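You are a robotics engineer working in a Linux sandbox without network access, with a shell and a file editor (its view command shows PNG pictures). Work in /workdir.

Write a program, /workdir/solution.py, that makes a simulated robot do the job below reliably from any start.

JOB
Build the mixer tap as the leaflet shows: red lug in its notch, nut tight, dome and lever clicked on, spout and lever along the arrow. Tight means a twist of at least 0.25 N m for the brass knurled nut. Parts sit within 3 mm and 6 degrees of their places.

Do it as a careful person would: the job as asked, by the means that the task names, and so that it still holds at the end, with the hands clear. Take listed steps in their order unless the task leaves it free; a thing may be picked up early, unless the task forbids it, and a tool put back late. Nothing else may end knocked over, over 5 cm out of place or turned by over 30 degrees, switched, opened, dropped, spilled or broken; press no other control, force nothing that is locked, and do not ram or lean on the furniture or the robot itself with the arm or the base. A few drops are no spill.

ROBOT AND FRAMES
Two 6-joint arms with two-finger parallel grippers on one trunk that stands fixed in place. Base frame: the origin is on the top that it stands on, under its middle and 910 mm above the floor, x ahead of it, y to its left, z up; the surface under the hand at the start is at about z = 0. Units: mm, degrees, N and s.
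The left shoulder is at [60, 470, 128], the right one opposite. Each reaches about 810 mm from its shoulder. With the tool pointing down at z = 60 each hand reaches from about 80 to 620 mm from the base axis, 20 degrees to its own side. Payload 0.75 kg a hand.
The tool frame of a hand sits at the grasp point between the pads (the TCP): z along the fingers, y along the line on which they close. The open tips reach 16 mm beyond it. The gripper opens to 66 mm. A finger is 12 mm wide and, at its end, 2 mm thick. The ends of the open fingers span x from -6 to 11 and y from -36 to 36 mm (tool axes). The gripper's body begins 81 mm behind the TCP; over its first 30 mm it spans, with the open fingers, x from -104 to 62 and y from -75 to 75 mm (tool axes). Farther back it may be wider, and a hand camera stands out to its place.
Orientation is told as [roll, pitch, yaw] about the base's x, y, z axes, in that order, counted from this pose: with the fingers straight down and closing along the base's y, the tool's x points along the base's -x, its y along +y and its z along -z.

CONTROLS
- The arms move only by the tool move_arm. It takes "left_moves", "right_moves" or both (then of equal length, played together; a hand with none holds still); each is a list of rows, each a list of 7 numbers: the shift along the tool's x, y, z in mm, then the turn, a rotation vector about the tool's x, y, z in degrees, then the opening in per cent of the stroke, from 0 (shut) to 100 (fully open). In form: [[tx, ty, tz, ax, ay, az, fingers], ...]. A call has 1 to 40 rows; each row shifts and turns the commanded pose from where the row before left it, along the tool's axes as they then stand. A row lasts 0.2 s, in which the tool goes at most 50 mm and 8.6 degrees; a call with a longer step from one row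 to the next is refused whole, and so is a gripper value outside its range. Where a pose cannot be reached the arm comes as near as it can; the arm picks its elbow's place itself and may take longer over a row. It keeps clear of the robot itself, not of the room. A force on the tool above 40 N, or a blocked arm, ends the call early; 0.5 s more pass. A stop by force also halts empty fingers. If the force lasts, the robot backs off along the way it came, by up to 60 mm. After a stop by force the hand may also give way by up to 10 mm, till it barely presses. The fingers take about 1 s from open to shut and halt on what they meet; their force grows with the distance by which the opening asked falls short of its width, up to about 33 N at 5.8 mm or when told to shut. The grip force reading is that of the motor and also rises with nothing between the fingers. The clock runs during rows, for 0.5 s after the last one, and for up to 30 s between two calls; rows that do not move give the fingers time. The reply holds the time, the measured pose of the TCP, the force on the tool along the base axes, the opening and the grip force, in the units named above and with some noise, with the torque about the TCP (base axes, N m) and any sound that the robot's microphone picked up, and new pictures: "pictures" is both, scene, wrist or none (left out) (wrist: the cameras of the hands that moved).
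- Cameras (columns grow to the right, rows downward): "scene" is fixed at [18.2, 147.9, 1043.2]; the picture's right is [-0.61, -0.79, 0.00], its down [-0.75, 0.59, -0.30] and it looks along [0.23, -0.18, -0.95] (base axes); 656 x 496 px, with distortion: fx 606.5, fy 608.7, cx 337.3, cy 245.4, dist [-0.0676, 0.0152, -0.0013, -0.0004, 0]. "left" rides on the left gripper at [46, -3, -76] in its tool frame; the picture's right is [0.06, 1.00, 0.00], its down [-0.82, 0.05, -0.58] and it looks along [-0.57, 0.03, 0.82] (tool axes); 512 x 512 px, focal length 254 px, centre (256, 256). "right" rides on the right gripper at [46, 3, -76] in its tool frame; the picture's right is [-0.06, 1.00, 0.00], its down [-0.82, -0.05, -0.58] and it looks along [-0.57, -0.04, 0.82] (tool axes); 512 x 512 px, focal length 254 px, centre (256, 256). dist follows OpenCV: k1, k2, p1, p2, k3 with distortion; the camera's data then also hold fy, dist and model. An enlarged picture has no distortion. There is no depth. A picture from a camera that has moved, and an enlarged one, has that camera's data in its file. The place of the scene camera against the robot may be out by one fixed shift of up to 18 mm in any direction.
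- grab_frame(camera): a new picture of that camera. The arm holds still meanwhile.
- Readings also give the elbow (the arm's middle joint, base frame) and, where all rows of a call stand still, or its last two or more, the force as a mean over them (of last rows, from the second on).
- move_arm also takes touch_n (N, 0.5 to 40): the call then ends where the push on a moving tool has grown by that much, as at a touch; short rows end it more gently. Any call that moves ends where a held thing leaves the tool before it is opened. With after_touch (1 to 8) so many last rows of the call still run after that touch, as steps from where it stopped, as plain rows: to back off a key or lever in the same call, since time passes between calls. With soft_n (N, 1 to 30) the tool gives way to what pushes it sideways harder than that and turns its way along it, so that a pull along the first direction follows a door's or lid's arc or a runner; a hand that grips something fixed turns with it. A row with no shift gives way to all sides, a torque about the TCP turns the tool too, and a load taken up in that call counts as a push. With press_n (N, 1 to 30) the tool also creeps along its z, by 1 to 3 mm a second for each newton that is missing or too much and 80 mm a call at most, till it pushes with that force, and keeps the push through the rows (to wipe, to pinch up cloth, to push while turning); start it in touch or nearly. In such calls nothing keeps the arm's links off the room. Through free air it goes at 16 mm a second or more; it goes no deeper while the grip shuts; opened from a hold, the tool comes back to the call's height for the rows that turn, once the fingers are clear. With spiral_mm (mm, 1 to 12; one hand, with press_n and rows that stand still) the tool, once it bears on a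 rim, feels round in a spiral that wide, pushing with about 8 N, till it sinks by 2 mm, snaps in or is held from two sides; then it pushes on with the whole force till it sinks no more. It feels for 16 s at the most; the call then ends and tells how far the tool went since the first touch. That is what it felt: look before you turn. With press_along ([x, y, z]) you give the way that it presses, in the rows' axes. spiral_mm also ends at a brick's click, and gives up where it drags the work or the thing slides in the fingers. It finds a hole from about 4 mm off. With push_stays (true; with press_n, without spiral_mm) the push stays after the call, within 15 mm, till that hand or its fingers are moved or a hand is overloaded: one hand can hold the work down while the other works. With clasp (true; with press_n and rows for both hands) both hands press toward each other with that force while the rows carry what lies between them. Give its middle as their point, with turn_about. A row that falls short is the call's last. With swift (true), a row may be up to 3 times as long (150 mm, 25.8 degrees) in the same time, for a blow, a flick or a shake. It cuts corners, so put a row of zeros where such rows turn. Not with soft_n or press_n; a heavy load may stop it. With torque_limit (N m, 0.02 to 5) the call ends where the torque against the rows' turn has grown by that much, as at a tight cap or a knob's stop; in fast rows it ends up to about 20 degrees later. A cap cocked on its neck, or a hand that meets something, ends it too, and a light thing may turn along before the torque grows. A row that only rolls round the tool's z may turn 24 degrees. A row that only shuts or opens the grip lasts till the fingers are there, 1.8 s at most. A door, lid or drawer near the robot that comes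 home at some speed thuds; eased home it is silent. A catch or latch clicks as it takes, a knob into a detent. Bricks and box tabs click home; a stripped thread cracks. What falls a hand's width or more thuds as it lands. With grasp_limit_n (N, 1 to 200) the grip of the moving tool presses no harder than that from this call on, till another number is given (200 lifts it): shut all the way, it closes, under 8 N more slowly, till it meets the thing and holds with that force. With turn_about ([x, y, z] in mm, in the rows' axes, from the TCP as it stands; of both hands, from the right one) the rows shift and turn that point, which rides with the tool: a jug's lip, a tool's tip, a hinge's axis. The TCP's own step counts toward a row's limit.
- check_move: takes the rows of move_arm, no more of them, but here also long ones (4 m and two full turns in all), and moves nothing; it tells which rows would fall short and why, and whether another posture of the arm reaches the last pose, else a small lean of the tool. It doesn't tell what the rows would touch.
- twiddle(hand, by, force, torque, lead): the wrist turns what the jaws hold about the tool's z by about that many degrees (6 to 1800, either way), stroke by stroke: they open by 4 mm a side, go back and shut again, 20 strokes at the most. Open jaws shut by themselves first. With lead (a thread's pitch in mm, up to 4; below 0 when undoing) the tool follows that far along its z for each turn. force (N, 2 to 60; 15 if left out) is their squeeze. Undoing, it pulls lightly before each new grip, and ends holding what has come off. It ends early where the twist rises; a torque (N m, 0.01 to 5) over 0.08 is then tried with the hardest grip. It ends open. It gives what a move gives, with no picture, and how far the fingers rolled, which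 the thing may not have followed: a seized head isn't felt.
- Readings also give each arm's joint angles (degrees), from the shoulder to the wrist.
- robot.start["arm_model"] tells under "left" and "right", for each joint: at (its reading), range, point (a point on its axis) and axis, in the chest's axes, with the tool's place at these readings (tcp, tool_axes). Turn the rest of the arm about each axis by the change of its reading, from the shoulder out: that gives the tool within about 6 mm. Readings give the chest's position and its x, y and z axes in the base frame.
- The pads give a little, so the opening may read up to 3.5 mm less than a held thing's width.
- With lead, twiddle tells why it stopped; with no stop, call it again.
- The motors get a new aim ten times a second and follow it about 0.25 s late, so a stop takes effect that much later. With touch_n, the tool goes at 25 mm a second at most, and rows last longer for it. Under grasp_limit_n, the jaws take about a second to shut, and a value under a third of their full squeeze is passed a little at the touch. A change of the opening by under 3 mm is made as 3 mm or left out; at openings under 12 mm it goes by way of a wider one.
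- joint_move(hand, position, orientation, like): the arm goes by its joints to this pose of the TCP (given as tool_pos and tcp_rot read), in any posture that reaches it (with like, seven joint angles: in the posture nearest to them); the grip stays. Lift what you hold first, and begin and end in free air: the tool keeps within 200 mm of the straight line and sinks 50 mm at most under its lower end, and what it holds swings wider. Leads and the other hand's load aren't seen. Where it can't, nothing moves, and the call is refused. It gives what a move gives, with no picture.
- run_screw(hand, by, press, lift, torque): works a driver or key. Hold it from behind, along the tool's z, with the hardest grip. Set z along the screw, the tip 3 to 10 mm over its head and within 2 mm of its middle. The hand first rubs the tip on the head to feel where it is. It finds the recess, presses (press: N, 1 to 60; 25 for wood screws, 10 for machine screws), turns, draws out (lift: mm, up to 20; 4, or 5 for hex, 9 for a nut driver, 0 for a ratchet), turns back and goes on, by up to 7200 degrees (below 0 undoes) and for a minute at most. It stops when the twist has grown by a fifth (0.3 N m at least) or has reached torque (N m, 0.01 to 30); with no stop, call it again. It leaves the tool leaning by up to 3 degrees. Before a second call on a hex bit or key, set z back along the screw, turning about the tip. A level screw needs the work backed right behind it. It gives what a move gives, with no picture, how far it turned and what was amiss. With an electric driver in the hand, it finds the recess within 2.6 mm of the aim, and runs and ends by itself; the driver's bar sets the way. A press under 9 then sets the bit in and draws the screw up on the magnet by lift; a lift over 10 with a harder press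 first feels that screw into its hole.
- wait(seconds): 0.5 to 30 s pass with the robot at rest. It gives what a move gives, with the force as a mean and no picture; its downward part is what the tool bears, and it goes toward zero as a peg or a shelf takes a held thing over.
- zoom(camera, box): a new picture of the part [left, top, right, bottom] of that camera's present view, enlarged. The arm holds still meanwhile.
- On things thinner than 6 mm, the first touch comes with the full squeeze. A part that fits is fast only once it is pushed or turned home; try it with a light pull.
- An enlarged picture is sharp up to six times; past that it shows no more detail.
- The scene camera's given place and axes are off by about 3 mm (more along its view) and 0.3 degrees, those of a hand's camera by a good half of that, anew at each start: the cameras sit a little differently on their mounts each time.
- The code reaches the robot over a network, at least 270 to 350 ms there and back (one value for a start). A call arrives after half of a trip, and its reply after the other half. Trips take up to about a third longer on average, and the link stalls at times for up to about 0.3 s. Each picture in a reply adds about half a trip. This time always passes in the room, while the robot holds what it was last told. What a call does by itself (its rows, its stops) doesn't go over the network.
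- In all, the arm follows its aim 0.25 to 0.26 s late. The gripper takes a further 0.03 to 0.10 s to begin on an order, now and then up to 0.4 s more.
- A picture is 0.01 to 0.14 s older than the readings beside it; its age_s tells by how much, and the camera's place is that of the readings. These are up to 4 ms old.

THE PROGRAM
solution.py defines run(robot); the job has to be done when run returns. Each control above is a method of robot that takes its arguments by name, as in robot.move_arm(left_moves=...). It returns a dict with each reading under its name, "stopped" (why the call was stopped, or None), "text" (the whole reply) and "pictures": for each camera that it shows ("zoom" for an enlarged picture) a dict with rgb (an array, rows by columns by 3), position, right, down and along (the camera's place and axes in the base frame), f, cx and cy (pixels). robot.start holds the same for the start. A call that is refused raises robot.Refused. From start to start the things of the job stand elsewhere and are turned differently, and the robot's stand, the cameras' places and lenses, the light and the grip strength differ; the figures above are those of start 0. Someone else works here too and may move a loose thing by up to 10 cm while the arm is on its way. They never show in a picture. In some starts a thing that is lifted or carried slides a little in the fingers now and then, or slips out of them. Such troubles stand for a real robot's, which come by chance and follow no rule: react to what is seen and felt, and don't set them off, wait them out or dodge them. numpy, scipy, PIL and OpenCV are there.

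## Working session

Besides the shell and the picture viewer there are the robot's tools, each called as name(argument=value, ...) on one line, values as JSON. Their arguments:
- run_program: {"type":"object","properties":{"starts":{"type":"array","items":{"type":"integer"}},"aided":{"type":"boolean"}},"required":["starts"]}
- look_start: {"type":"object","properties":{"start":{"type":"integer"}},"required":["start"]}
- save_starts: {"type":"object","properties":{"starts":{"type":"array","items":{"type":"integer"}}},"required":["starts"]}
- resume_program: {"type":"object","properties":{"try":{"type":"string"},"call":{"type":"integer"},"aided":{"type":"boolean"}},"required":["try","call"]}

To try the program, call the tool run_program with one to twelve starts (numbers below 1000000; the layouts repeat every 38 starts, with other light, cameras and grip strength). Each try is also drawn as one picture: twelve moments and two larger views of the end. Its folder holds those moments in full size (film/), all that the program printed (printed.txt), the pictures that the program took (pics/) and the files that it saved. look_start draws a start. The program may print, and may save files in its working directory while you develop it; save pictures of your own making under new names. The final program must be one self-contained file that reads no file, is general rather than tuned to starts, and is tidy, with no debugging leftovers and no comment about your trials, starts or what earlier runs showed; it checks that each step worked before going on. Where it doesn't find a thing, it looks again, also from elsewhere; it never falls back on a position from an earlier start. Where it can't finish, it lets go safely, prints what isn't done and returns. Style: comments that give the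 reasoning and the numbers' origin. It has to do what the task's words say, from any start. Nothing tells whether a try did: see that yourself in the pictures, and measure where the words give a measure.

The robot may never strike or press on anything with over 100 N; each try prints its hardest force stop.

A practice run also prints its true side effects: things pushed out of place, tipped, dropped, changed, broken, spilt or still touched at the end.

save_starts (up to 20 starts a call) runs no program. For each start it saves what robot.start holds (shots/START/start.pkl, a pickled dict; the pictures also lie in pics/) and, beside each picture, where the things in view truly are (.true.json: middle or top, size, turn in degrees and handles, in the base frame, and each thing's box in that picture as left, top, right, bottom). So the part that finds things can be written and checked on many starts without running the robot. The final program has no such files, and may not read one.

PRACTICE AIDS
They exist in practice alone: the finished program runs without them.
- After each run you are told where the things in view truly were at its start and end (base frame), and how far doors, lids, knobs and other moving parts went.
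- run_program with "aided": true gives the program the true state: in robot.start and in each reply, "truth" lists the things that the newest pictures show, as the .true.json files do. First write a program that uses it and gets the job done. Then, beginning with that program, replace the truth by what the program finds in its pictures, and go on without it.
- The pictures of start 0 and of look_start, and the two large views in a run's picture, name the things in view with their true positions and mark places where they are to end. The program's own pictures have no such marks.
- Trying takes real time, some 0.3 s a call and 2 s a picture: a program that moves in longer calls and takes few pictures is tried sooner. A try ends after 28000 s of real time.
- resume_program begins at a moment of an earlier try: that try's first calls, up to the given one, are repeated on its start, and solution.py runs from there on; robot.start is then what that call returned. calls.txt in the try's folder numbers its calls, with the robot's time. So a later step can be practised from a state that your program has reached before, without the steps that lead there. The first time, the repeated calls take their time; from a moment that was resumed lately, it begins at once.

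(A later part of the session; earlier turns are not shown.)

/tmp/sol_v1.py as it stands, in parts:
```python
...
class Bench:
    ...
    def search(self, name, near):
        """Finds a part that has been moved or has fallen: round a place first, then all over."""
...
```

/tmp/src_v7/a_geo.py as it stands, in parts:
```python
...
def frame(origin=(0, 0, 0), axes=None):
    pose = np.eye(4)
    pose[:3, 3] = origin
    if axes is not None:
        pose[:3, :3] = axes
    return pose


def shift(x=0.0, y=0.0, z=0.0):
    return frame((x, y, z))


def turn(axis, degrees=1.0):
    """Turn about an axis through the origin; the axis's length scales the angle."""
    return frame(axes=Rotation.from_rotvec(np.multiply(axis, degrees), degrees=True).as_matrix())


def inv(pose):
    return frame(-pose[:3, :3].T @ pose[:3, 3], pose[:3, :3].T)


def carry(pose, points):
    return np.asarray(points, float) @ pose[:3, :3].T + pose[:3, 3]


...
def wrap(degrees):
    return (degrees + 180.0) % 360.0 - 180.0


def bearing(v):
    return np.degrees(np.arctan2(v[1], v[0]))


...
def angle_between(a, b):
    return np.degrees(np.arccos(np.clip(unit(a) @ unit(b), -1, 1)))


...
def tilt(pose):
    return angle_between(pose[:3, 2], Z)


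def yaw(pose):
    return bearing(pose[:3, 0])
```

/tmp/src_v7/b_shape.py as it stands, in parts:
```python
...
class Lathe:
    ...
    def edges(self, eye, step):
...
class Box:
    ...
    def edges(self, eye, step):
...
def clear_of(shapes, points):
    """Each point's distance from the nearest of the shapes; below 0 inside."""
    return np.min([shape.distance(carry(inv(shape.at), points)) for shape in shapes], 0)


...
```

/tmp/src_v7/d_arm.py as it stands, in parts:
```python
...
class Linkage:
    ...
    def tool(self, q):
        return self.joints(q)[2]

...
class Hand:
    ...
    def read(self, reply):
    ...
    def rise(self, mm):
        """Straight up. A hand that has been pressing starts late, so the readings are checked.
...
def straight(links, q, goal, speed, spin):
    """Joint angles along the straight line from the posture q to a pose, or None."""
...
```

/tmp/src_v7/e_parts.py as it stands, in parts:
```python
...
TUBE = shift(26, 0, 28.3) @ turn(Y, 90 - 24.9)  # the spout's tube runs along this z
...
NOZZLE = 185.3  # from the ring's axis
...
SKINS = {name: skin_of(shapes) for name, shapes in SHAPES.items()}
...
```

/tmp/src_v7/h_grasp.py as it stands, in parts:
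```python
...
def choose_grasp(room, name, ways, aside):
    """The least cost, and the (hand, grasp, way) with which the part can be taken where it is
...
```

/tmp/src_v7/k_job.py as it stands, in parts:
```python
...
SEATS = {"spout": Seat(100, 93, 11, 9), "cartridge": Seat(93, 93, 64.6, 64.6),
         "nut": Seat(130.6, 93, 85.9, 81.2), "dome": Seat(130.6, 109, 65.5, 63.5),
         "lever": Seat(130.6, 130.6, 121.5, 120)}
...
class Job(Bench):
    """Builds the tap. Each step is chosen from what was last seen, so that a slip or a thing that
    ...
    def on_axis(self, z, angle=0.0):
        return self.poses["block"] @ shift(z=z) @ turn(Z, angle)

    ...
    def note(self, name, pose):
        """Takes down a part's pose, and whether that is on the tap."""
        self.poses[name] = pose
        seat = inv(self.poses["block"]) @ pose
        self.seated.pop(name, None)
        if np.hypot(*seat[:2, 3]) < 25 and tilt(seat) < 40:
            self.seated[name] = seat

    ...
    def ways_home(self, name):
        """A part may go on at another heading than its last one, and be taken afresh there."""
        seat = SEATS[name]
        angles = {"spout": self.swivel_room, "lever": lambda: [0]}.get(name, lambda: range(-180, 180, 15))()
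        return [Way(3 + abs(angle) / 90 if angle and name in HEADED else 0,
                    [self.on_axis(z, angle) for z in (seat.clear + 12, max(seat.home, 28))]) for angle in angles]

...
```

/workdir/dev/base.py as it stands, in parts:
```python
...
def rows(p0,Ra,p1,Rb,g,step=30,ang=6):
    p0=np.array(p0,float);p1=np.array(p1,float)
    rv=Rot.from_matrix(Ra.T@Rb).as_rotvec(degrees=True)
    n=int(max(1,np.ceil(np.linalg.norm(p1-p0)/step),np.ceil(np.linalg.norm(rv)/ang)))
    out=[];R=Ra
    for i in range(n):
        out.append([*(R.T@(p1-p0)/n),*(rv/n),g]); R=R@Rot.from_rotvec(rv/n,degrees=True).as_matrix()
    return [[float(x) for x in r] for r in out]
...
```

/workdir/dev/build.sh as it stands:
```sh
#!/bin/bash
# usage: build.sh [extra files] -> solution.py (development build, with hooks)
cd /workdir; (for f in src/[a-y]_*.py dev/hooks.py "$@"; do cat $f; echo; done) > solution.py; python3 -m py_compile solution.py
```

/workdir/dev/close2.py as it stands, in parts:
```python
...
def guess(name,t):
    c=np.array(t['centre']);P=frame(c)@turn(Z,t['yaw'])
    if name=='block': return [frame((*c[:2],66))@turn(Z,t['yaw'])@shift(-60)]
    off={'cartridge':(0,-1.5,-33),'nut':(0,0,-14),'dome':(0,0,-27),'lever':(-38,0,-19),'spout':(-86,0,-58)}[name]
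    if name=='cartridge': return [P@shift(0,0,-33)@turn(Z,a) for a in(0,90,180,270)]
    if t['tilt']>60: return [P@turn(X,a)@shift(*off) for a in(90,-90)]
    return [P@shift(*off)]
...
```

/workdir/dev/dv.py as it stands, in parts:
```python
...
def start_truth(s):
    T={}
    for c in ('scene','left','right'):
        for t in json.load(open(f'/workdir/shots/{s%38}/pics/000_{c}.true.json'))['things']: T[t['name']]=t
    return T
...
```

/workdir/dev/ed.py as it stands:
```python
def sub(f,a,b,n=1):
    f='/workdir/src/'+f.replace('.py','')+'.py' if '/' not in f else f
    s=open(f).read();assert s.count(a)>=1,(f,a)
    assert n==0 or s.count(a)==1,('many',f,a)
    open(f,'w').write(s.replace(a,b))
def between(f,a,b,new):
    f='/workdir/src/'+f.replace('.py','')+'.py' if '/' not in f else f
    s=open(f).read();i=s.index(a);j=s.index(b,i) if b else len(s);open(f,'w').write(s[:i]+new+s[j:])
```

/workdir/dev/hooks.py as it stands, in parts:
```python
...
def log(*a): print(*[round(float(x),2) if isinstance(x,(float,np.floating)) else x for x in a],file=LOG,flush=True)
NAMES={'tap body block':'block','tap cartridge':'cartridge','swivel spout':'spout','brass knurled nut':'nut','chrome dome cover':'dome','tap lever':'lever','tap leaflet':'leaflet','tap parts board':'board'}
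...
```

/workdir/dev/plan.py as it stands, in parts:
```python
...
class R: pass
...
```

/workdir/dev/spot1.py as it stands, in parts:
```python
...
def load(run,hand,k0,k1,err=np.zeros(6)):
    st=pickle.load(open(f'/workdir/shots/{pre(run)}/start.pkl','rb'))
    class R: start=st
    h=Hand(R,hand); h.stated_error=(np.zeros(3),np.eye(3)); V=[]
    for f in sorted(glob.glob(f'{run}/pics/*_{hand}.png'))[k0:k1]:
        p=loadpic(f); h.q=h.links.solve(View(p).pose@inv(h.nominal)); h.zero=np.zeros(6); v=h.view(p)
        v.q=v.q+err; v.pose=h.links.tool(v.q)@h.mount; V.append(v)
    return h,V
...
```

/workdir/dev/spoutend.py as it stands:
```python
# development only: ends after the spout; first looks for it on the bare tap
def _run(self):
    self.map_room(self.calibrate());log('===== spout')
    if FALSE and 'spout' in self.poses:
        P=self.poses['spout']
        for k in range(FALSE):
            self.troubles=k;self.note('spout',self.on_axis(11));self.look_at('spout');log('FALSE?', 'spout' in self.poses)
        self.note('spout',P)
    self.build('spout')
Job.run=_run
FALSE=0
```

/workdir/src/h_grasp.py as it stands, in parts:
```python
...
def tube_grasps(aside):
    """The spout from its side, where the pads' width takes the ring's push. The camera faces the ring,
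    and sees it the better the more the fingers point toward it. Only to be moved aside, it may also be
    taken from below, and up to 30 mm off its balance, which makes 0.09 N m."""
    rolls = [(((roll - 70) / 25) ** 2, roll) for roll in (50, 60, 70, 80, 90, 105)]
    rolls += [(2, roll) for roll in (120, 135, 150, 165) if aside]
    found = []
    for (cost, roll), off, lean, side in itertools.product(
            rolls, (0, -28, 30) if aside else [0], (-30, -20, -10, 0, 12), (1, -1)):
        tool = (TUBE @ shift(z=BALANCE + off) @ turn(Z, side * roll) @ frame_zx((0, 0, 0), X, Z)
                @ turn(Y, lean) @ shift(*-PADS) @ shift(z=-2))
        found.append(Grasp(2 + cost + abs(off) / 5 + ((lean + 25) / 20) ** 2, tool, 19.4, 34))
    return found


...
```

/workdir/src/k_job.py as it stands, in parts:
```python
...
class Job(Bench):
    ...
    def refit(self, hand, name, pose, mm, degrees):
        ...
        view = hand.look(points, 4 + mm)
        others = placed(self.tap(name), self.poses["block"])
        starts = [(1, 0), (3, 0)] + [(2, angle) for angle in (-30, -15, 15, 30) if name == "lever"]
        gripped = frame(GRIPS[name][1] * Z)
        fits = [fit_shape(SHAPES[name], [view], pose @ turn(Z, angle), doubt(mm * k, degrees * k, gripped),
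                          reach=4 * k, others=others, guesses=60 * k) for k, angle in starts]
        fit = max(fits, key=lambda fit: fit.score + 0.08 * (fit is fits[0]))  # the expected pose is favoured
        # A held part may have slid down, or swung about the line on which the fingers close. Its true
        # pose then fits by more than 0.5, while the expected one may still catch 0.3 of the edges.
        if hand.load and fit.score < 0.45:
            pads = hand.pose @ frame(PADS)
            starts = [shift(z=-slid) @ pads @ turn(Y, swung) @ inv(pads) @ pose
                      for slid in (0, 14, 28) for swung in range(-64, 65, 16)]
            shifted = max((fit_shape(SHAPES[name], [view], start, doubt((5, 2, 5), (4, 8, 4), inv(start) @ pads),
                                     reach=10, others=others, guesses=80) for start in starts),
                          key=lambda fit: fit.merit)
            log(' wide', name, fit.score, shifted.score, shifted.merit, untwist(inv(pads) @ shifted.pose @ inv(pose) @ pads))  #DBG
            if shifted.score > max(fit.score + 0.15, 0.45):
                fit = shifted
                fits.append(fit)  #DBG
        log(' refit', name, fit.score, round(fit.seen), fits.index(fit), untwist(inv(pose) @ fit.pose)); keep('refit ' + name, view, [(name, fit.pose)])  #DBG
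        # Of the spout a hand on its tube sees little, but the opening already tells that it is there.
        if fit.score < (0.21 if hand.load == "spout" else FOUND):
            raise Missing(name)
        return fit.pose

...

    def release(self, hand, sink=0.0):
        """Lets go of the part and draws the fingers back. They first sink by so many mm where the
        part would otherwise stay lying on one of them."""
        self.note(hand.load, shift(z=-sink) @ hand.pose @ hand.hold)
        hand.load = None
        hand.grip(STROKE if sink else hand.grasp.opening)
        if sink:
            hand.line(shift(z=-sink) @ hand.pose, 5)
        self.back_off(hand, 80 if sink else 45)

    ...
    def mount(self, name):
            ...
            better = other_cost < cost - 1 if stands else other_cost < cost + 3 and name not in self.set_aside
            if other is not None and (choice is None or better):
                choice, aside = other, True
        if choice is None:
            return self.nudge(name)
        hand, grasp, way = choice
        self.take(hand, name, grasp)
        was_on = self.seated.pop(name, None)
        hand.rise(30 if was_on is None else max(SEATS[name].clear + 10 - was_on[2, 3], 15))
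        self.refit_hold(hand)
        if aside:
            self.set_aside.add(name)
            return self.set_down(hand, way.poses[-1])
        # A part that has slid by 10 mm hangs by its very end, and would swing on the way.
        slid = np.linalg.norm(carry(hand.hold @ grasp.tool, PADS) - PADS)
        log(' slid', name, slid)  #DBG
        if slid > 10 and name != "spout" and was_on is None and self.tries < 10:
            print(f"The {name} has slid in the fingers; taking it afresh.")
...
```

```bash
cd /workdir; cat > /tmp/e6.py <<'EOF'
exec(open('/workdir/dev/ed.py').read())
sub('k_job','''        hand.rise(30 if was_on is None else max(SEATS[name].clear + 10 - was_on[2, 3], 15))
''','''        hand.rise(self.lift_clear(hand) if was_on is None else max(SEATS[name].clear + 10 - was_on[2, 3], 15))
''')
sub('k_job','''    def release(self, hand, sink=0.0):''','''    def lift_clear(self, hand):
        """How far to lift the part just taken: 30 mm, or until a swing can no longer scrape it along
        what stood beside it. The spout's far end is known to some 10 mm only."""
        solids, points = self.room.solids([hand.load]), carry(hand.pose @ hand.hold, SKINS[hand.load])
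        for mm in range(30, 91, 15):
            if clear_of(solids, points + mm * Z).min() > 15 and straight(
                    hand.links, hand.joints, shift(z=mm) @ hand.pose, 8, 3):
                log(' lift', mm)  #DBG
                return mm
        log(' lift none')  #DBG
        return 30

    def release(self, hand, sink=0.0):''')
EOF
python3 /tmp/e6.py; grep -h "^ refit spout" runs/0[3-7]*/log.txt | awk '$4<200{print $3}' | sort -n | awk '{a[NR]=$1} END{print NR; for(i=1;i<=30;i++) printf "%s ",a[i]; print "med",a[int(NR/2)]}'; sed -i 's/^FALSE=.*/FALSE=0/' dev/spoutend.py; dev/build.sh dev/spoutend.py
```

```text
398
0.01 0.01 0.02 0.03 0.19 0.21 0.25 0.26 0.29 0.36 0.36 0.37 0.38 0.38 0.39 0.39 0.4 0.4 0.4 0.41 0.41 0.42 0.42 0.43 0.43 0.43 0.43 0.44 0.44 0.44 med 0.55
```

run_program(starts=[1133])

```text
start 1133: the program ran to its end; ended at 638 s after 237 calls; force stops 0; side effects: none; picture: runs/082_start1133/film.png
truly, at the start (base frame, mm): tap body block middle [292.0, -16.0, 84.0], turned -83.0 degrees; tap cartridge middle [191.0, 295.0, 42.0], turned -118.0 degrees; swivel spout middle [288.0, -200.0, 67.0], turned -3.0 degrees; brass knurled nut middle [289.0, 340.0, 23.0], turned -110.0 degrees; chrome dome cover middle [326.0, 202.0, 36.0], turned 151.0 degrees; tap lever middle [433.0, 295.0, 28.0], turned 54.0 degrees; tap parts board middle [291.0, 0.0, 40.0], turned -93.0 degrees; tap leaflet middle [610.0, -28.0, 133.0], turned -95.0 degrees
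truly, at the end (base frame, mm): tap body block middle [294.0, -21.0, 84.0], turned -83.0 degrees; tap cartridge middle [192.0, 294.0, 42.0], turned -118.0 degrees; swivel spout middle [296.0, -46.0, 133.0], turned -84.0 degrees; brass knurled nut middle [289.0, 339.0, 23.0], turned -110.0 degrees; chrome dome cover middle [326.0, 201.0, 36.0], turned 151.0 degrees; tap lever middle [433.0, 295.0, 28.0], turned 54.0 degrees
Trying again: the spout is not where it should be.
The tap is built.
```

```bash
cd /workdir; sed -n '/===== spout/,$p' runs/082_start1133/log.txt | grep -v "^  recog\|^  click\|^Traceback\|^ *\^\|^$\|^    [a-z~]" | cut -c1-170 | head -48; cat dev/showp.py | head -30
```

```text
===== spout
choose spout  3.69 ('right', 19.4, 'lean', 53, 'way', 0)
 refit spout 0.5 303 0 [-2.77  0.9  -3.12  0.64 -0.36 -0.34]
 shut spout t=262.3 gap=20.4 F=[ 1.8 -1.   2.9] T=[0.07 0.   0.11]
 lift 30
 wide spout 0.44 0.46 0.23 [ 0.05 -0.55 -1.86 -0.57  0.79  0.24]
 refit spout 0.44 152 0 [ 0.28 -0.13  0.68 -0.25 -0.59 -0.84]
 slid spout 2.75
 block 0.54 565 1 top moved [ 0.25  0.34 -0.27] [-0.06 -0.35  0.32]
 refit spout 0.52 146 0 [ 1.21 -0.45  0.53 -0.58 -0.84 -1.16]
 block 0.31 54 1 top moved [ 0.28 -0.92 -0.33] [-0.15 -0.06  0.01]
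 above [-0.52 -0.07 94.74  0.02 -0.1   0.04] t=293.2 gap=20.4 F=[ 0.   2.7 -2.7] T=[-0.01  0.07 -0.05]
  press 3 {} [ 0.13  2.38 93.83  0.52  0.55 -0.64] t=296.6 gap=20.4 F=[-0.9 -0.4  2.2] T=[ 0.16  0.13 -0.02]
 wide spout 0.43 0.45 0.22 [-0.74 -0.31  4.37  0.26 -2.98  0.19]
 refit spout 0.43 156 0 [-3.08 -0.98  0.16 -0.92  1.64  2.28]
 hang [-2.96  1.43 94.01 -0.39  2.18  1.65] t=296.6 gap=20.4 F=[-0.9 -0.4  2.2] T=[ 0.16  0.13 -0.02]
    !! t=306.9 gap=20.4 F=[ 0.2 -0.7  1.5] T=[ 0.12 -0.01 -0.01] stopped in row 5 (right hand): it sank and bears again, or is held from two sides; the commanded pose is 
  press 3 {'spiral_mm': 6} [-1.65  6.19 83.56 -1.1   2.87  1.21] t=306.9 gap=20.4 F=[ 0.2 -0.7  1.5] T=[ 0.12 -0.01 -0.01]
 wide spout 0.22 0.41 0.16 [  1.77  -0.35   1.52  -1.19 -16.53   3.63]
 refit spout 0.22 122 1 [ -1.87 -10.26   6.82  -8.89   0.76  -2.53]
 hang [ -2.96  -3.97  90.65 -10.06   3.51  -1.11] t=306.9 gap=20.4 F=[ 0.2 -0.7  1.5] T=[ 0.12 -0.01 -0.01]
 block 0.54 508 1 top moved [ 0.28  0.38 -0.23] [ 0.26 -0.14 -0.31]
 wide spout 0.21 0.42 0.21 [ -5.09   1.8    9.92   1.06 -11.74  -0.07]
 refit spout 0.21 141 0 [-0.17 -0.7  -1.17  0.98  0.51  1.09]
 block 0.3 30 1 top moved [ 0.03 -1.02 -0.33] [-0.19 -0.03  0.01]
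 above [ 0.47  0.54 96.26 -0.05  0.09 -0.34] t=321.0 gap=20.4 F=[-0.7  0.8 -1. ] T=[ 0.    0.11 -0.07]
  press 3 {} [-0.99  1.05 92.71  0.31  0.45 -0.21] t=324.2 gap=20.4 F=[-0.1  0.6  1.7] T=[ 0.13  0.15 -0.08]
 wide spout 0.25 0.4 0.2 [ -4.68  -0.25  10.17  -0.15 -11.8    0.31]
 refit spout 0.25 140 0 [ 2.04 -1.23 -0.19 -1.13 -1.89 -0.07]
 hang [ 1.04 -0.19 92.5  -0.82 -1.43 -0.29] t=324.2 gap=20.4 F=[-0.1  0.6  1.7] T=[ 0.13  0.15 -0.08]
    !! t=335.2 gap=20.4 F=[ 1.2 -0.1  1.7] T=[0.14 0.06 0.05] stopped in row 5 (right hand): it sank and bears again, or is held from two sides; the commanded pose is now
  press 3 {'spiral_mm': 6} [-0.78  2.55 84.93 -1.48  0.28 -0.83] t=335.2 gap=20.4 F=[ 1.2 -0.1  1.7] T=[0.14 0.06 0.05]
 wide spout 0.1 0.29 0.1 [ -1.53  -0.81   0.43   0.28 -19.72   2.82]
 refit spout 0.1 139 0 [-0.33  1.44  0.17  0.88  0.23  0.44]
  File "solution.py", line 2115, in height
  File "solution.py", line 1740, in refit_hold
  File "solution.py", line 1735, in refit
<run_path>.Missing: the spout is not where it should be
TROUBLE Missing('spout')
    !! t=340.8 gap=34.5 F=[0.2 0.6 0.8] T=[-0.02  0.06 -0.01] None ['heard: thud']
 block 0.37 1232 1 top moved [-0.05  1.87  2.29] [ 0.55  0.54 -0.02]
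check spout 0.1 [(0.1, 747), (0.11, 165)] [ 2.75  2.67 93.13 -0.13  0.24 -8.74]
inspect spout 0.39 0.49 1273 mid [458.  31.  21.] tilt 79 yaw -73
choose spout  inf None
choose spout aside 22.24 ('left', 19.4, 'lean', 72, 'way', 9.6)
 refit spout 0.63 256 0 [-3.98 -0.93  1.42 -1.04  0.03 -0.03]
 shut spout t=434.4 gap=20.4 F=[-1.9  1.8 -0.3] T=[ 0.01 -0.08  0.09]
 lift 30
exec(open('/workdir/dev/dv.py').read())
def untab(d):
    v=View(d,d['pose']);v.free=np.unpackbits(d['free'])[:v.rgb.shape[0]*v.rgb.shape[1]].reshape(v.rgb.shape[:2]);return v
def loadp(r):
    if not str(r).count('_'): r=lastrun(r)
    elif not r.startswith('/'): r='/workdir/runs/'+r
    P=[]
    with open(r+'/pics.pkl','rb') as f:
        try:
            while True:
                x=pickle.load(f);P+=x if isinstance(x,list) else [x]
        except EOFError: pass
    return P
if __name__=='__main__':
    P=loadp(sys.argv[1])
    if len(sys.argv)==2: print([(i,p[0]) for i,p in enumerate(P)]);sys.exit()
    idx=[]
    for a in sys.argv[2].split(','):
        if a[0].isalpha(): idx+=[i for i,p in enumerate(P) if a in p[0]]
        elif '-' in a[1:]: idx+=range(int(a.split('-')[0]),min(int(a.split('-')[1])+1,len(P)))
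        else: idx.append(int(a)%len(P))
    sz=int(sys.argv[3]) if len(sys.argv)>3 else 400
    ims=[]
    for i in idx:
        im=cv2.resize(overlay(untab(P[i][1]),[(SHAPES[n],T) for n,T in P[i][2]],1,.6),(sz,sz),interpolation=cv2.INTER_AREA);cv2.putText(im,f'{i} {P[i][0]}',(3,14),0,.5,(0,255,0),1);ims.append(im)
    grid(ims,1600//sz,'p')
```

```bash
cd /workdir; grep "^ wide" runs/*/log.txt | sed 's#runs/##; s#/log.txt:##' | awk '$5>$4+0.10 && $5>0.27 && $5<0.52' | cut -c1-140; echo; grep -c "^ wide" runs/*/log.txt | awk -F: '{s+=$2} END{print s}'; python3 dev/showp.py 082_start1133 | cut -c1-900
```

```text
046_start107 wide lever 0.16 0.41 0.34 [ 1.66  2.23 13.75 -2.04 29.51 -0.69]
046_start107 wide lever 0.2 0.46 0.39 [ 1.16  1.89 14.19 -2.34 29.45 -0.62]
046_start116 wide dome 0.14 0.49 0.44 [10.47  0.13 16.52 -0.21 -0.36  0.15]
074_start47 wide spout 0.13 0.51 0.11 [ 17.55  22.27   5.14  -0.   -48.98  -0.13]
074_start9 wide spout 0.21 0.37 0.15 [  3.8   -0.58  -0.79  -0.26 -68.7    0.7 ]
082_start1133 wide spout 0.22 0.41 0.16 [  1.77  -0.35   1.52  -1.19 -16.53   3.63]
082_start1133 wide spout 0.21 0.42 0.21 [ -5.09   1.8    9.92   1.06 -11.74  -0.07]
082_start1133 wide spout 0.25 0.4 0.2 [ -4.68  -0.25  10.17  -0.15 -11.8    0.31]
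082_start1133 wide spout 0.1 0.29 0.1 [ -1.53  -0.81   0.43   0.28 -19.72   2.82]

53
[(0, 'insp spout'), (1, 'insp spout'), (2, 'insp nut'), (3, 'insp nut'), (4, 'insp dome'), (5, 'insp dome'), (6, 'insp cartridge'), (7, 'insp cartridge'), (8, 'insp lever'), (9, 'insp lever'), (10, 'refit spout'), (11, 'refit spout'), (12, 'block'), (13, 'refit spout'), (14, 'block'), (15, 'refit spout'), (16, 'refit spout'), (17, 'block'), (18, 'refit spout'), (19, 'block'), (20, 'refit spout'), (21, 'refit spout'), (22, 'block'), (23, 'block'), (24, 'check spout'), (25, 'check spout'), (26, 'insp spout'), (27, 'insp spout'), (28, 'refit spout'), (29, 'refit spout'), (30, 'insp spout'), (31, 'insp spout'), (32, 'refit spout'), (33, 'refit spout'), (34, 'block'), (35, 'refit spout'), (36, 'block'), (37, 'refit spout'), (38, 'refit spout'), (39, 'refit spout'), (40, 'block'), (41, 'block'), (42, 'check spout'), (43, 'check spout'), (44, 'block'), (45, 'block'), (46, 'check spout'), (47, '
```

```bash
cd /workdir; python3 dev/showp.py 082_start1133 13,15,16,18,20,21 520
```

```text
(no output)
```

View /workdir/v/p.png

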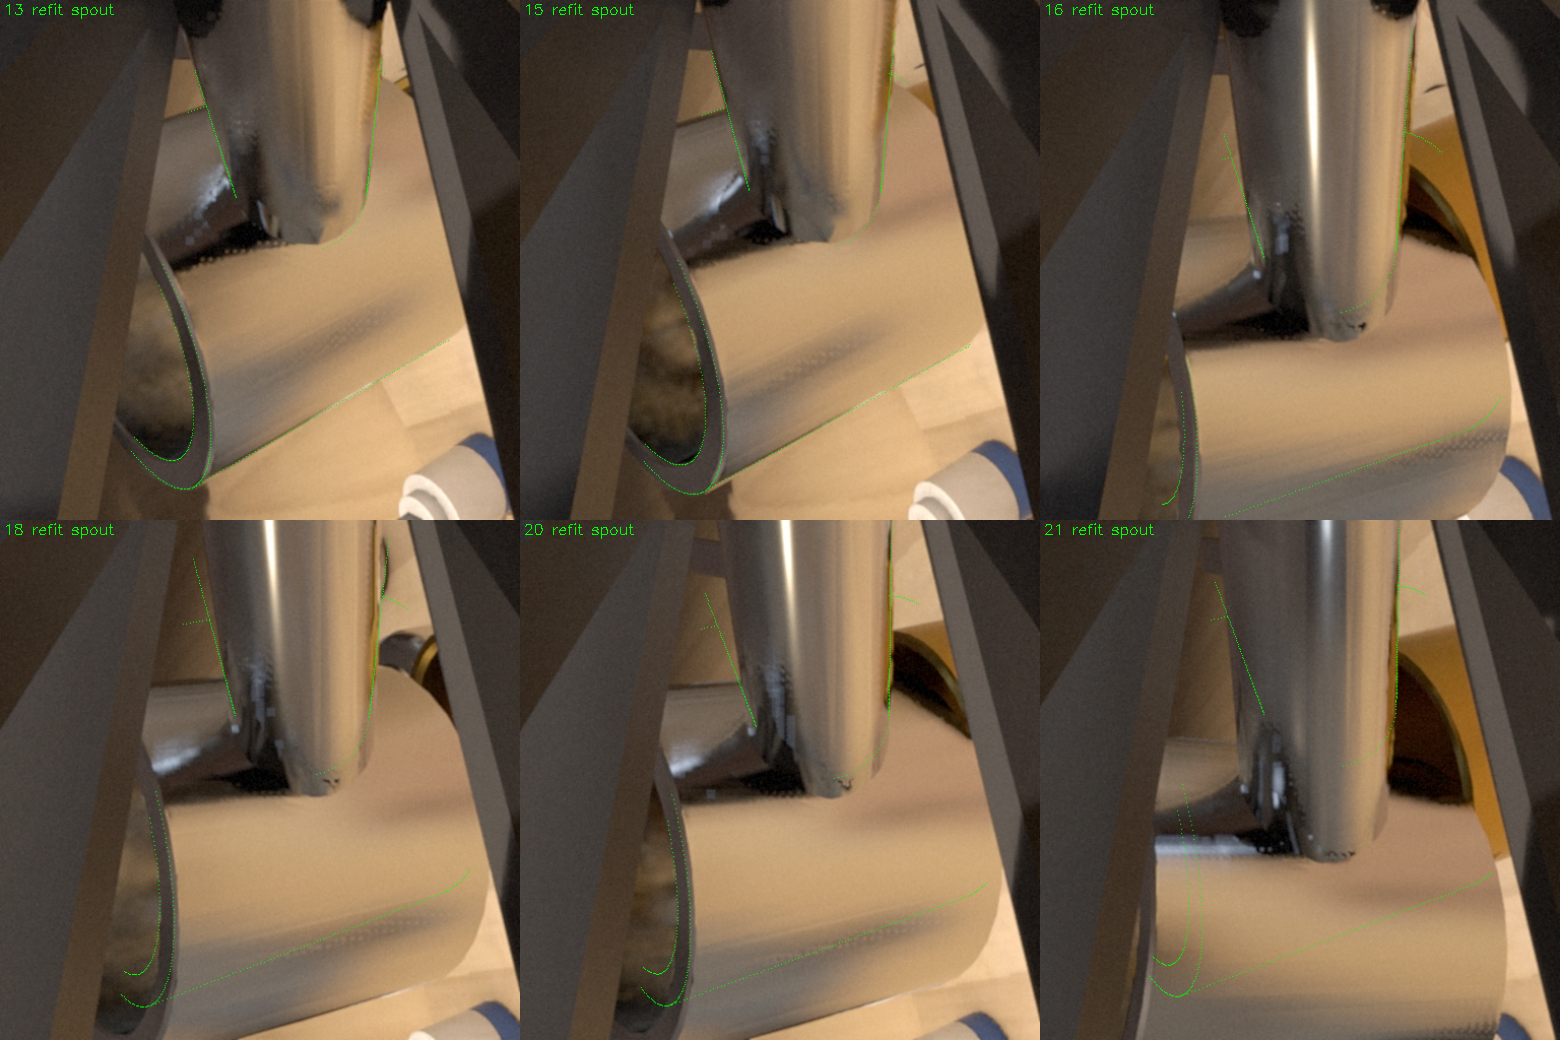

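```bash
cd /workdir; python3 - <<'EOF'
import glob,re
n=0;rows=[]
for f in sorted(glob.glob('runs/0[3-9]*/log.txt')):
    L=open(f).read().split('\n');lean=None;hook=False
    for i,l in enumerate(L):
        if l.startswith('choose spout ') and 'aside' not in l and 'lean' in l: lean=re.search(r"(\d+\.\d), 'lean', (\d+)",l).groups()
        if l.startswith('HOOK'): hook=True
        if l.startswith(' above') and lean and lean[0]=='19.4' and 'gap=' in l and float(re.search(r'gap=([\d.]+)',l).group(1))<25:
            seq=[]
            for m in L[i+1:i+30]:
                if m.startswith(' above') or m.startswith('check') or m.startswith('TROUBLE'): break
                if "spiral_mm" in m and m.startswith('  press'): seq.append('S')
                if m.startswith(' hang'): seq.append(str(round(float(m.split('[')[1].split()[2]))))
                if m.startswith('HOOK'): seq.append('H')
            gl=[x.split()[1:3] for x in L[max(i-3,0):i] if x.startswith(' block')]
            n+=1
            if 'S' in seq or not seq: rows.append((f[5:-8],lean[1],gl[-1:],seq))
print(n,len(rows))
for r in rows: print(*r)
EOF
```

```text
80 39
030_start68 82 [['0.11', '53']] ['89', 'S', '88']
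030_start69 53 [['0.53', '40']] ['94', 'S']
030_start69 53 [['0.49', '50']] ['92', 'S', '63']
031_start70 70 [['0.45', '62']] ['93', 'S', '26']
031_start72 73 [['0.55', '51']] ['86', 'S', '11']
031_start74 73 [['0.35', '68']] ['92', 'S', '92']
031_start74 73 [['0.52', '128']] ['89', 'S', '9']
032_start76 73 [['0.59', '131']] ['94', 'S', '35']
032_start78 73 [['0.53', '55']] ['92', 'S', '19']
032_start81 73 [['0.64', '56']] ['94', 'S', '65']
033_start86 77 [['0.8', '43']] ['92', 'S', '63']
034_start91 82 [['0.69', '71']] ['85', 'S', '24']
034_start93 82 [['0.7', '72']] ['91', 'S', '35']
035_start96 73 [['0.7', '130']] ['94', 'S', '36']
035_start98 77 [['0.48', '47']] ['95', 'S', '97']
035_start98 77 [['0.44', '99']] ['94', 'S', '28']
036_start90 86 [['0.63', '73']] ['95', 'S', '96']
036_start90 86 [['0.65', '90']] ['96', 'S', '96']
036_start90 86 [['0.61', '121']] ['95', 'S', '96']
036_start90 78 [['0.71', '60']] ['94', 'S', '65']
037_start100 77 [['0.76', '36']] ['93', 'S', '65']
037_start105 70 [['0.51', '57']] ['90', 'S', '31']
046_start109 68 [['0.48', '8']] ['95', 'S', '33']
047_start108 77 [['0.65', '68']] ['93', 'S', '36']
047_start110 64 [['0.25', '50']] ['92', 'S', '32']
047_start111 70 [['0.66', '60']] ['94', 'S', '20']
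047_start112 73 [['0.51', '137']] ['93', 'S', '42']
053_start1068 81 [['0.27', '25']] ['87', 'S', '39']
056_start156 77 [['0.62', '38']] ['89', 'S', '22']
056_start179 59 [['0.54', '63']] ['95', 'S', '94']
056_start179 81 [['0.25', '30']] ['86', 'S', '14']
057_start194 81 [['0.56', '40']] ['94', 'S', '64']
062_start1096 70 [['0.4', '58']] ['93', 'S', '65']
067_start1091 86 [['0.68', '63']] ['94', 'S', '32']
073_start17 86 [['0.73', '56']] ['94', 'S', '13']
073_start20 82 [['0.68', '58']] ['87', 'S', '10']
073_start3 70 [['0.43', '44']] ['94', 'S', '11']
082_start1133 53 [['0.31', '54']] ['94', 'S', '91']
082_start1133 53 [['0.3', '30']] ['92', 'S']
```

```bash
cd /workdir; cat > dev/plan8.py <<'EOF'
# planner check: which grasp the spout gets in each layout, by the extra cost of a low roll on its tube
exec(open('/workdir/dev/plan.py').read().split('for s in')[0])
_tg=tube_grasps
rng=np.random.default_rng(int(sys.argv[1]))
for s in map(int,sys.argv[2:]):
    r=R();r.start=pickle.load(open(f'/workdir/shots/{s}/start.pkl','rb'));T={NAMES.get(k,k):v for k,v in start_truth(s).items()}
    j=Job(r)
    for n in T:
        if n!='board': j.poses[n+"'s room"*(n=='leaflet')]=guess(n,T[n])[0]
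    j.poses['post']=frame((*T['board']['centre'][:2],9))@turn(Z,T['board']['yaw'])@shift(202,103) if 'board' in T else shift(392,-212,9)
    if T['spout']['tilt']<20: j.poses['post']=j.poses['spout']@shift(NOZZLE)
    n='spout'
    for P in guess(n,T[n]):
        j.poses[n]=P;out=[]
        for k in (0,4,99):
            def roll(g): return abs(wrap(bearing((inv(TUBE)@g.tool)[:2,2])))
            tube_grasps=lambda aside:[g._replace(cost=g.cost+k*max(70-roll(g),0)/20) for g in _tg(aside)]
            cc,c=choose_grasp(j.room,n,j.ways_home(n),False)
            out.append('NONE' if c is None else '%4.1f %s %s a%.0f'%(cc,c[0].name[0],'roll%.0f'%roll(c[1]) if c[1].width<30 else 'ring%.0f'%angle_between(c[1].tool[:3,2],-Z),yaw(inv(j.poses['block'])@c[2].poses[-1])))
        if 'roll50' in out[0] or 'roll60' in out[0]: print(s,'tilt%.0f'%tilt(P),' | '.join(out),flush=True)
EOF
(timeout 550 python3 dev/plan8.py 1 $(seq 0 18) > /tmp/p1.txt 2>&1 &); timeout 550 python3 dev/plan8.py 2 $(seq 19 37) > /tmp/p2.txt 2>&1; sleep 10; cat /tmp/p1.txt /tmp/p2.txt
```

```text
11 tilt90  6.4 r roll60 a0 |  6.9 r roll90 a0 |  6.9 r roll90 a0
31 tilt0  3.7 r roll60 a0 |  3.9 r ring35 a0 |  3.9 r ring35 a0
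```

```bash
cd /workdir; cat > /tmp/e7.py <<'EOF'
exec(open('/workdir/dev/ed.py').read())
sub('h_grasp','''    rolls = [(((roll - 70) / 25) ** 2, roll) for roll in (50, 60, 70, 80, 90, 105)]
''','''    # Costs, and degrees from the tube's top. At 60 or less, half of that push would swing it between the pads.
    rolls = [(4.6, 50), (2.2, 60), (0, 70), (0.2, 80), (0.6, 90), (2, 105)]
''')
sub('k_job','''        # pose then fits by more than 0.5, while the expected one may still catch 0.3 of the edges.''','''        # pose then fits by 0.4 or more, while the expected one may still catch 0.3 of the edges.''')
sub('k_job','max(fit.score + 0.15, 0.45)','max(fit.score + 0.15, 0.35)')
EOF
python3 /tmp/e7.py; dev/build.sh dev/spoutend.py
```

```text
(no output)
```

run_program(starts=[1133,31,69,107,11,49])

```text
start 1133: the program ran to its end; ended at 468 s after 162 calls; force stops 0; side effects: none; picture: runs/083_start1133/film.png
truly, at the start (base frame, mm): tap body block middle [292.0, -16.0, 84.0], turned -83.0 degrees; tap cartridge middle [191.0, 295.0, 42.0], turned -118.0 degrees; swivel spout middle [288.0, -200.0, 67.0], turned -3.0 degrees; brass knurled nut middle [289.0, 340.0, 23.0], turned -110.0 degrees; chrome dome cover middle [326.0, 202.0, 36.0], turned 151.0 degrees; tap lever middle [433.0, 295.0, 28.0], turned 54.0 degrees; tap parts board middle [291.0, 0.0, 40.0], turned -93.0 degrees; tap leaflet middle [610.0, -28.0, 133.0], turned -95.0 degrees
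truly, at the end (base frame, mm): tap body block middle [294.0, -18.0, 84.0], turned -83.0 degrees; tap cartridge middle [192.0, 294.0, 42.0], turned -118.0 degrees; swivel spout middle [295.0, -43.0, 133.0], turned -84.0 degrees; brass knurled nut middle [289.0, 339.0, 23.0], turned -110.0 degrees; chrome dome cover middle [326.0, 201.0, 36.0], turned 151.0 degrees; tap lever middle [433.0, 295.0, 28.0], turned 54.0 degrees
The tap is built.

start 31: the program ran to its end; ended at 467 s after 155 calls; force stops 0; side effects: none; picture: runs/083_start31/film.png
truly, at the start (base frame, mm): tap body block middle [292.0, -16.0, 84.0], turned -83.0 degrees; tap cartridge middle [191.0, 295.0, 42.0], turned -118.0 degrees; swivel spout middle [288.0, -200.0, 67.0], turned -3.0 degrees; brass knurled nut middle [289.0, 340.0, 23.0], turned -110.0 degrees; chrome dome cover middle [326.0, 202.0, 36.0], turned 151.0 degrees; tap lever middle [433.0, 295.0, 28.0], turned 54.0 degrees; tap parts board middle [291.0, 0.0, 40.0], turned -93.0 degrees; tap leaflet middle [610.0, -28.0, 133.0], turned -95.0 degrees
truly, at the end (base frame, mm): tap body block middle [294.0, -18.0, 84.0], turned -83.0 degrees; tap cartridge middle [192.0, 294.0, 42.0], turned -118.0 degrees; swivel spout middle [296.0, -43.0, 133.0], turned -84.0 degrees; brass knurled nut middle [289.0, 339.0, 23.0], turned -110.0 degrees; chrome dome cover middle [326.0, 202.0, 36.0], turned 151.0 degrees; tap lever middle [433.0, 295.0, 28.0], turned 54.0 degrees
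The tap is built.

start 69: the program ran to its end; ended at 476 s after 158 calls; force stops 0; side effects: none; picture: runs/083_start69/film.png
truly, at the start (base frame, mm): tap body block middle [292.0, -16.0, 84.0], turned -83.0 degrees; tap cartridge middle [191.0, 295.0, 42.0], turned -118.0 degrees; swivel spout middle [288.0, -200.0, 67.0], turned -3.0 degrees; brass knurled nut middle [289.0, 340.0, 23.0], turned -110.0 degrees; chrome dome cover middle [326.0, 202.0, 36.0], turned 151.0 degrees; tap lever middle [433.0, 295.0, 28.0], turned 54.0 degrees; tap parts board middle [291.0, 0.0, 40.0], turned -93.0 degrees; tap leaflet middle [610.0, -28.0, 133.0], turned -95.0 degrees
truly, at the end (base frame, mm): tap body block middle [294.0, -20.0, 84.0], turned -83.0 degrees; tap cartridge middle [192.0, 294.0, 42.0], turned -118.0 degrees; swivel spout middle [298.0, -45.0, 133.0], turned -82.0 degrees; brass knurled nut middle [289.0, 339.0, 23.0], turned -110.0 degrees; chrome dome cover middle [326.0, 201.0, 36.0], turned 151.0 degrees; tap lever middle [433.0, 294.0, 28.0], turned 54.0 degrees
The tap is built.

start 107: the program ran to its end; ended at 437 s after 139 calls; force stops 0; side effects: none; picture: runs/083_start107/film.png
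truly, at the start (base frame, mm): tap body block middle [292.0, -16.0, 84.0], turned -83.0 degrees; tap cartridge middle [191.0, 295.0, 42.0], turned -118.0 degrees; swivel spout middle [288.0, -200.0, 67.0], turned -3.0 degrees; brass knurled nut middle [289.0, 340.0, 23.0], turned -110.0 degrees; chrome dome cover middle [326.0, 202.0, 36.0], turned 151.0 degrees; tap lever middle [433.0, 295.0, 28.0], turned 54.0 degrees; tap parts board middle [291.0, 0.0, 40.0], turned -93.0 degrees; tap leaflet middle [610.0, -28.0, 133.0], turned -95.0 degrees
truly, at the end (base frame, mm): tap body block middle [293.0, -19.0, 84.0], turned -83.0 degrees; tap cartridge middle [192.0, 294.0, 42.0], turned -118.0 degrees; swivel spout middle [296.0, -45.0, 133.0], turned -83.0 degrees; brass knurled nut middle [289.0, 339.0, 23.0], turned -110.0 degrees; chrome dome cover middle [326.0, 201.0, 36.0], turned 151.0 degrees; tap lever middle [433.0, 295.0, 28.0], turned 54.0 degrees
The tap is built.

start 11: the program ran to its end; ended at 412 s after 125 calls; force stops 0; side effects: none; picture: runs/083_start11/film.png
truly, at the start (base frame, mm): tap body block middle [226.0, -52.0, 84.0], turned 38.0 degrees; swivel spout middle [326.0, -283.0, 30.0], turned 28.0 degrees; brass knurled nut middle [242.0, 372.0, 14.0], turned -128.0 degrees; chrome dome cover middle [339.0, 138.0, 36.0], turned -15.0 degrees; tap lever middle [363.0, 397.0, 19.0], turned 64.0 degrees; tap parts board middle [290.0, -26.0, 40.0], turned -92.0 degrees; tap leaflet middle [599.0, 81.0, 133.0], turned -81.0 degrees
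truly, at the end (base frame, mm): tap body block middle [226.0, -51.0, 84.0], turned 38.0 degrees; tap cartridge middle [88.0, 196.0, 17.0], turned -90.0 degrees; swivel spout middle [248.0, -37.0, 133.0], turned 37.0 degrees; brass knurled nut middle [242.0, 372.0, 14.0], turned -128.0 degrees; chrome dome cover middle [339.0, 138.0, 36.0], turned -15.0 degrees; tap lever middle [363.0, 397.0, 19.0], turned 64.0 degrees
The tap is built.

start 49: the program ran to its end; ended at 408 s after 125 calls; force stops 0; side effects: none; picture: runs/083_start49/film.png
truly, at the start (base frame, mm): tap body block middle [226.0, -52.0, 84.0], turned 38.0 degrees; tap cartridge middle [88.0, 196.0, 17.0], turned -90.0 degrees; swivel spout middle [326.0, -283.0, 30.0], turned 28.0 degrees; chrome dome cover middle [339.0, 138.0, 36.0], turned -15.0 degrees; tap lever middle [363.0, 397.0, 19.0], turned 64.0 degrees; tap parts board middle [290.0, -26.0, 40.0], turned -92.0 degrees; tap leaflet middle [599.0, 81.0, 133.0], turned -81.0 degrees
truly, at the end (base frame, mm): tap body block middle [226.0, -51.0, 84.0], turned 38.0 degrees; tap cartridge middle [88.0, 196.0, 17.0], turned -90.0 degrees; swivel spout middle [247.0, -35.0, 133.0], turned 37.0 degrees; brass knurled nut middle [242.0, 372.0, 14.0], turned -128.0 degrees; chrome dome cover middle [340.0, 138.0, 36.0], turned -15.0 degrees; tap lever middle [363.0, 397.0, 19.0], turned 64.0 degrees
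The tap is built.
```

```bash
cd /workdir; grep -h "choose spout\|^ lift" runs/083_*/log.txt | cut -c1-80 | paste - - ; cat > /tmp/l1.py <<'EOF'
exec(open('/workdir/dev/plan.py').read().split('for s in')[0])
for s in range(38):
    r=R();r.start=pickle.load(open(f'/workdir/shots/{s}/start.pkl','rb'));T={NAMES.get(k,k):v for k,v in start_truth(s).items()}
    j=Job(r)
    for n in T:
        if n!='board': j.poses[n+"'s room"*(n=='leaflet')]=guess(n,T[n])[0]
    j.poses['post']=frame((*T['board']['centre'][:2],9))@turn(Z,T['board']['yaw'])@shift(202,103) if 'board' in T else shift(392,-212,9)
    if T['spout']['tilt']<20: j.poses['post']=j.poses['spout']@shift(NOZZLE)
    out=[]
    for n in SEATS:
        if n in T:
            P=carry(j.poses[n],SKINS[n]);S=j.room.solids([n])
            mm=next((mm for mm in range(30,91,15) if clear_of(S,P+mm*Z).min()>15),None)
            if mm!=30: out.append((n,mm,round(clear_of(S,P).min())))
        j.note(n,j.on_axis(SEATS[n].home))
    if out: print(s,out)
EOF
python3 /tmp/l1.py
```

```text
choose spout  3.95 ('right', 19.4, 'lean', 61, 'way', 0)	 lift 30
choose spout  4.51 ('right', 54.4, 'lean', 32, 'way', 0)	 lift 90
choose spout  3.93 ('right', 19.4, 'lean', 61, 'way', 0)	 lift 30
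choose spout  3.94 ('right', 19.4, 'lean', 61, 'way', 0)	 lift 30
choose spout  4.73 ('right', 54.4, 'lean', 32, 'way', 0)	 lift 90
choose spout  3.83 ('right', 54.4, 'lean', 35, 'way', 0)	 lift 30
3 [('dome', 75, 13)]
4 [('spout', 60, 3)]
6 [('dome', 90, 10)]
8 [('spout', 75, 4)]
9 [('cartridge', 90, 10)]
11 [('spout', 75, 4)]
14 [('spout', 45, 15), ('dome', 90, 9)]
15 [('spout', 75, 9)]
16 [('spout', 75, 13)]
18 [('cartridge', 90, 13)]
21 [('spout', 60, 11)]
32 [('spout', 60, 4)]
33 [('spout', 75, 4)]
37 [('lever', 60, 8)]
```

```bash
cd /workdir && ls && grep -n "lift_clear" -n src/*.py && sed -n '/def lift_clear/,/^    def /p' src/k_job.py
```

```text
__pycache__
dev
pics
runs
shots
solution.py
src
start0
v
src/k_job.py:202:    def lift_clear(self, hand):
src/k_job.py:381:        hand.rise(self.lift_clear(hand) if was_on is None else max(SEATS[name].clear + 10 - was_on[2, 3], 15))
    def lift_clear(self, hand):
        """How far to lift the part just taken: 30 mm, or until a swing can no longer scrape it along
        what stood beside it. The spout's far end is known to some 10 mm only."""
        solids, points = self.room.solids([hand.load]), carry(hand.pose @ hand.hold, SKINS[hand.load])
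        for mm in range(30, 91, 15):
            if clear_of(solids, points + mm * Z).min() > 15 and straight(
                    hand.links, hand.joints, shift(z=mm) @ hand.pose, 8, 3):
                log(' lift', mm)  #DBG
                return mm
        log(' lift none')  #DBG
        return 30

    def release(self, hand, sink=0.0):
```

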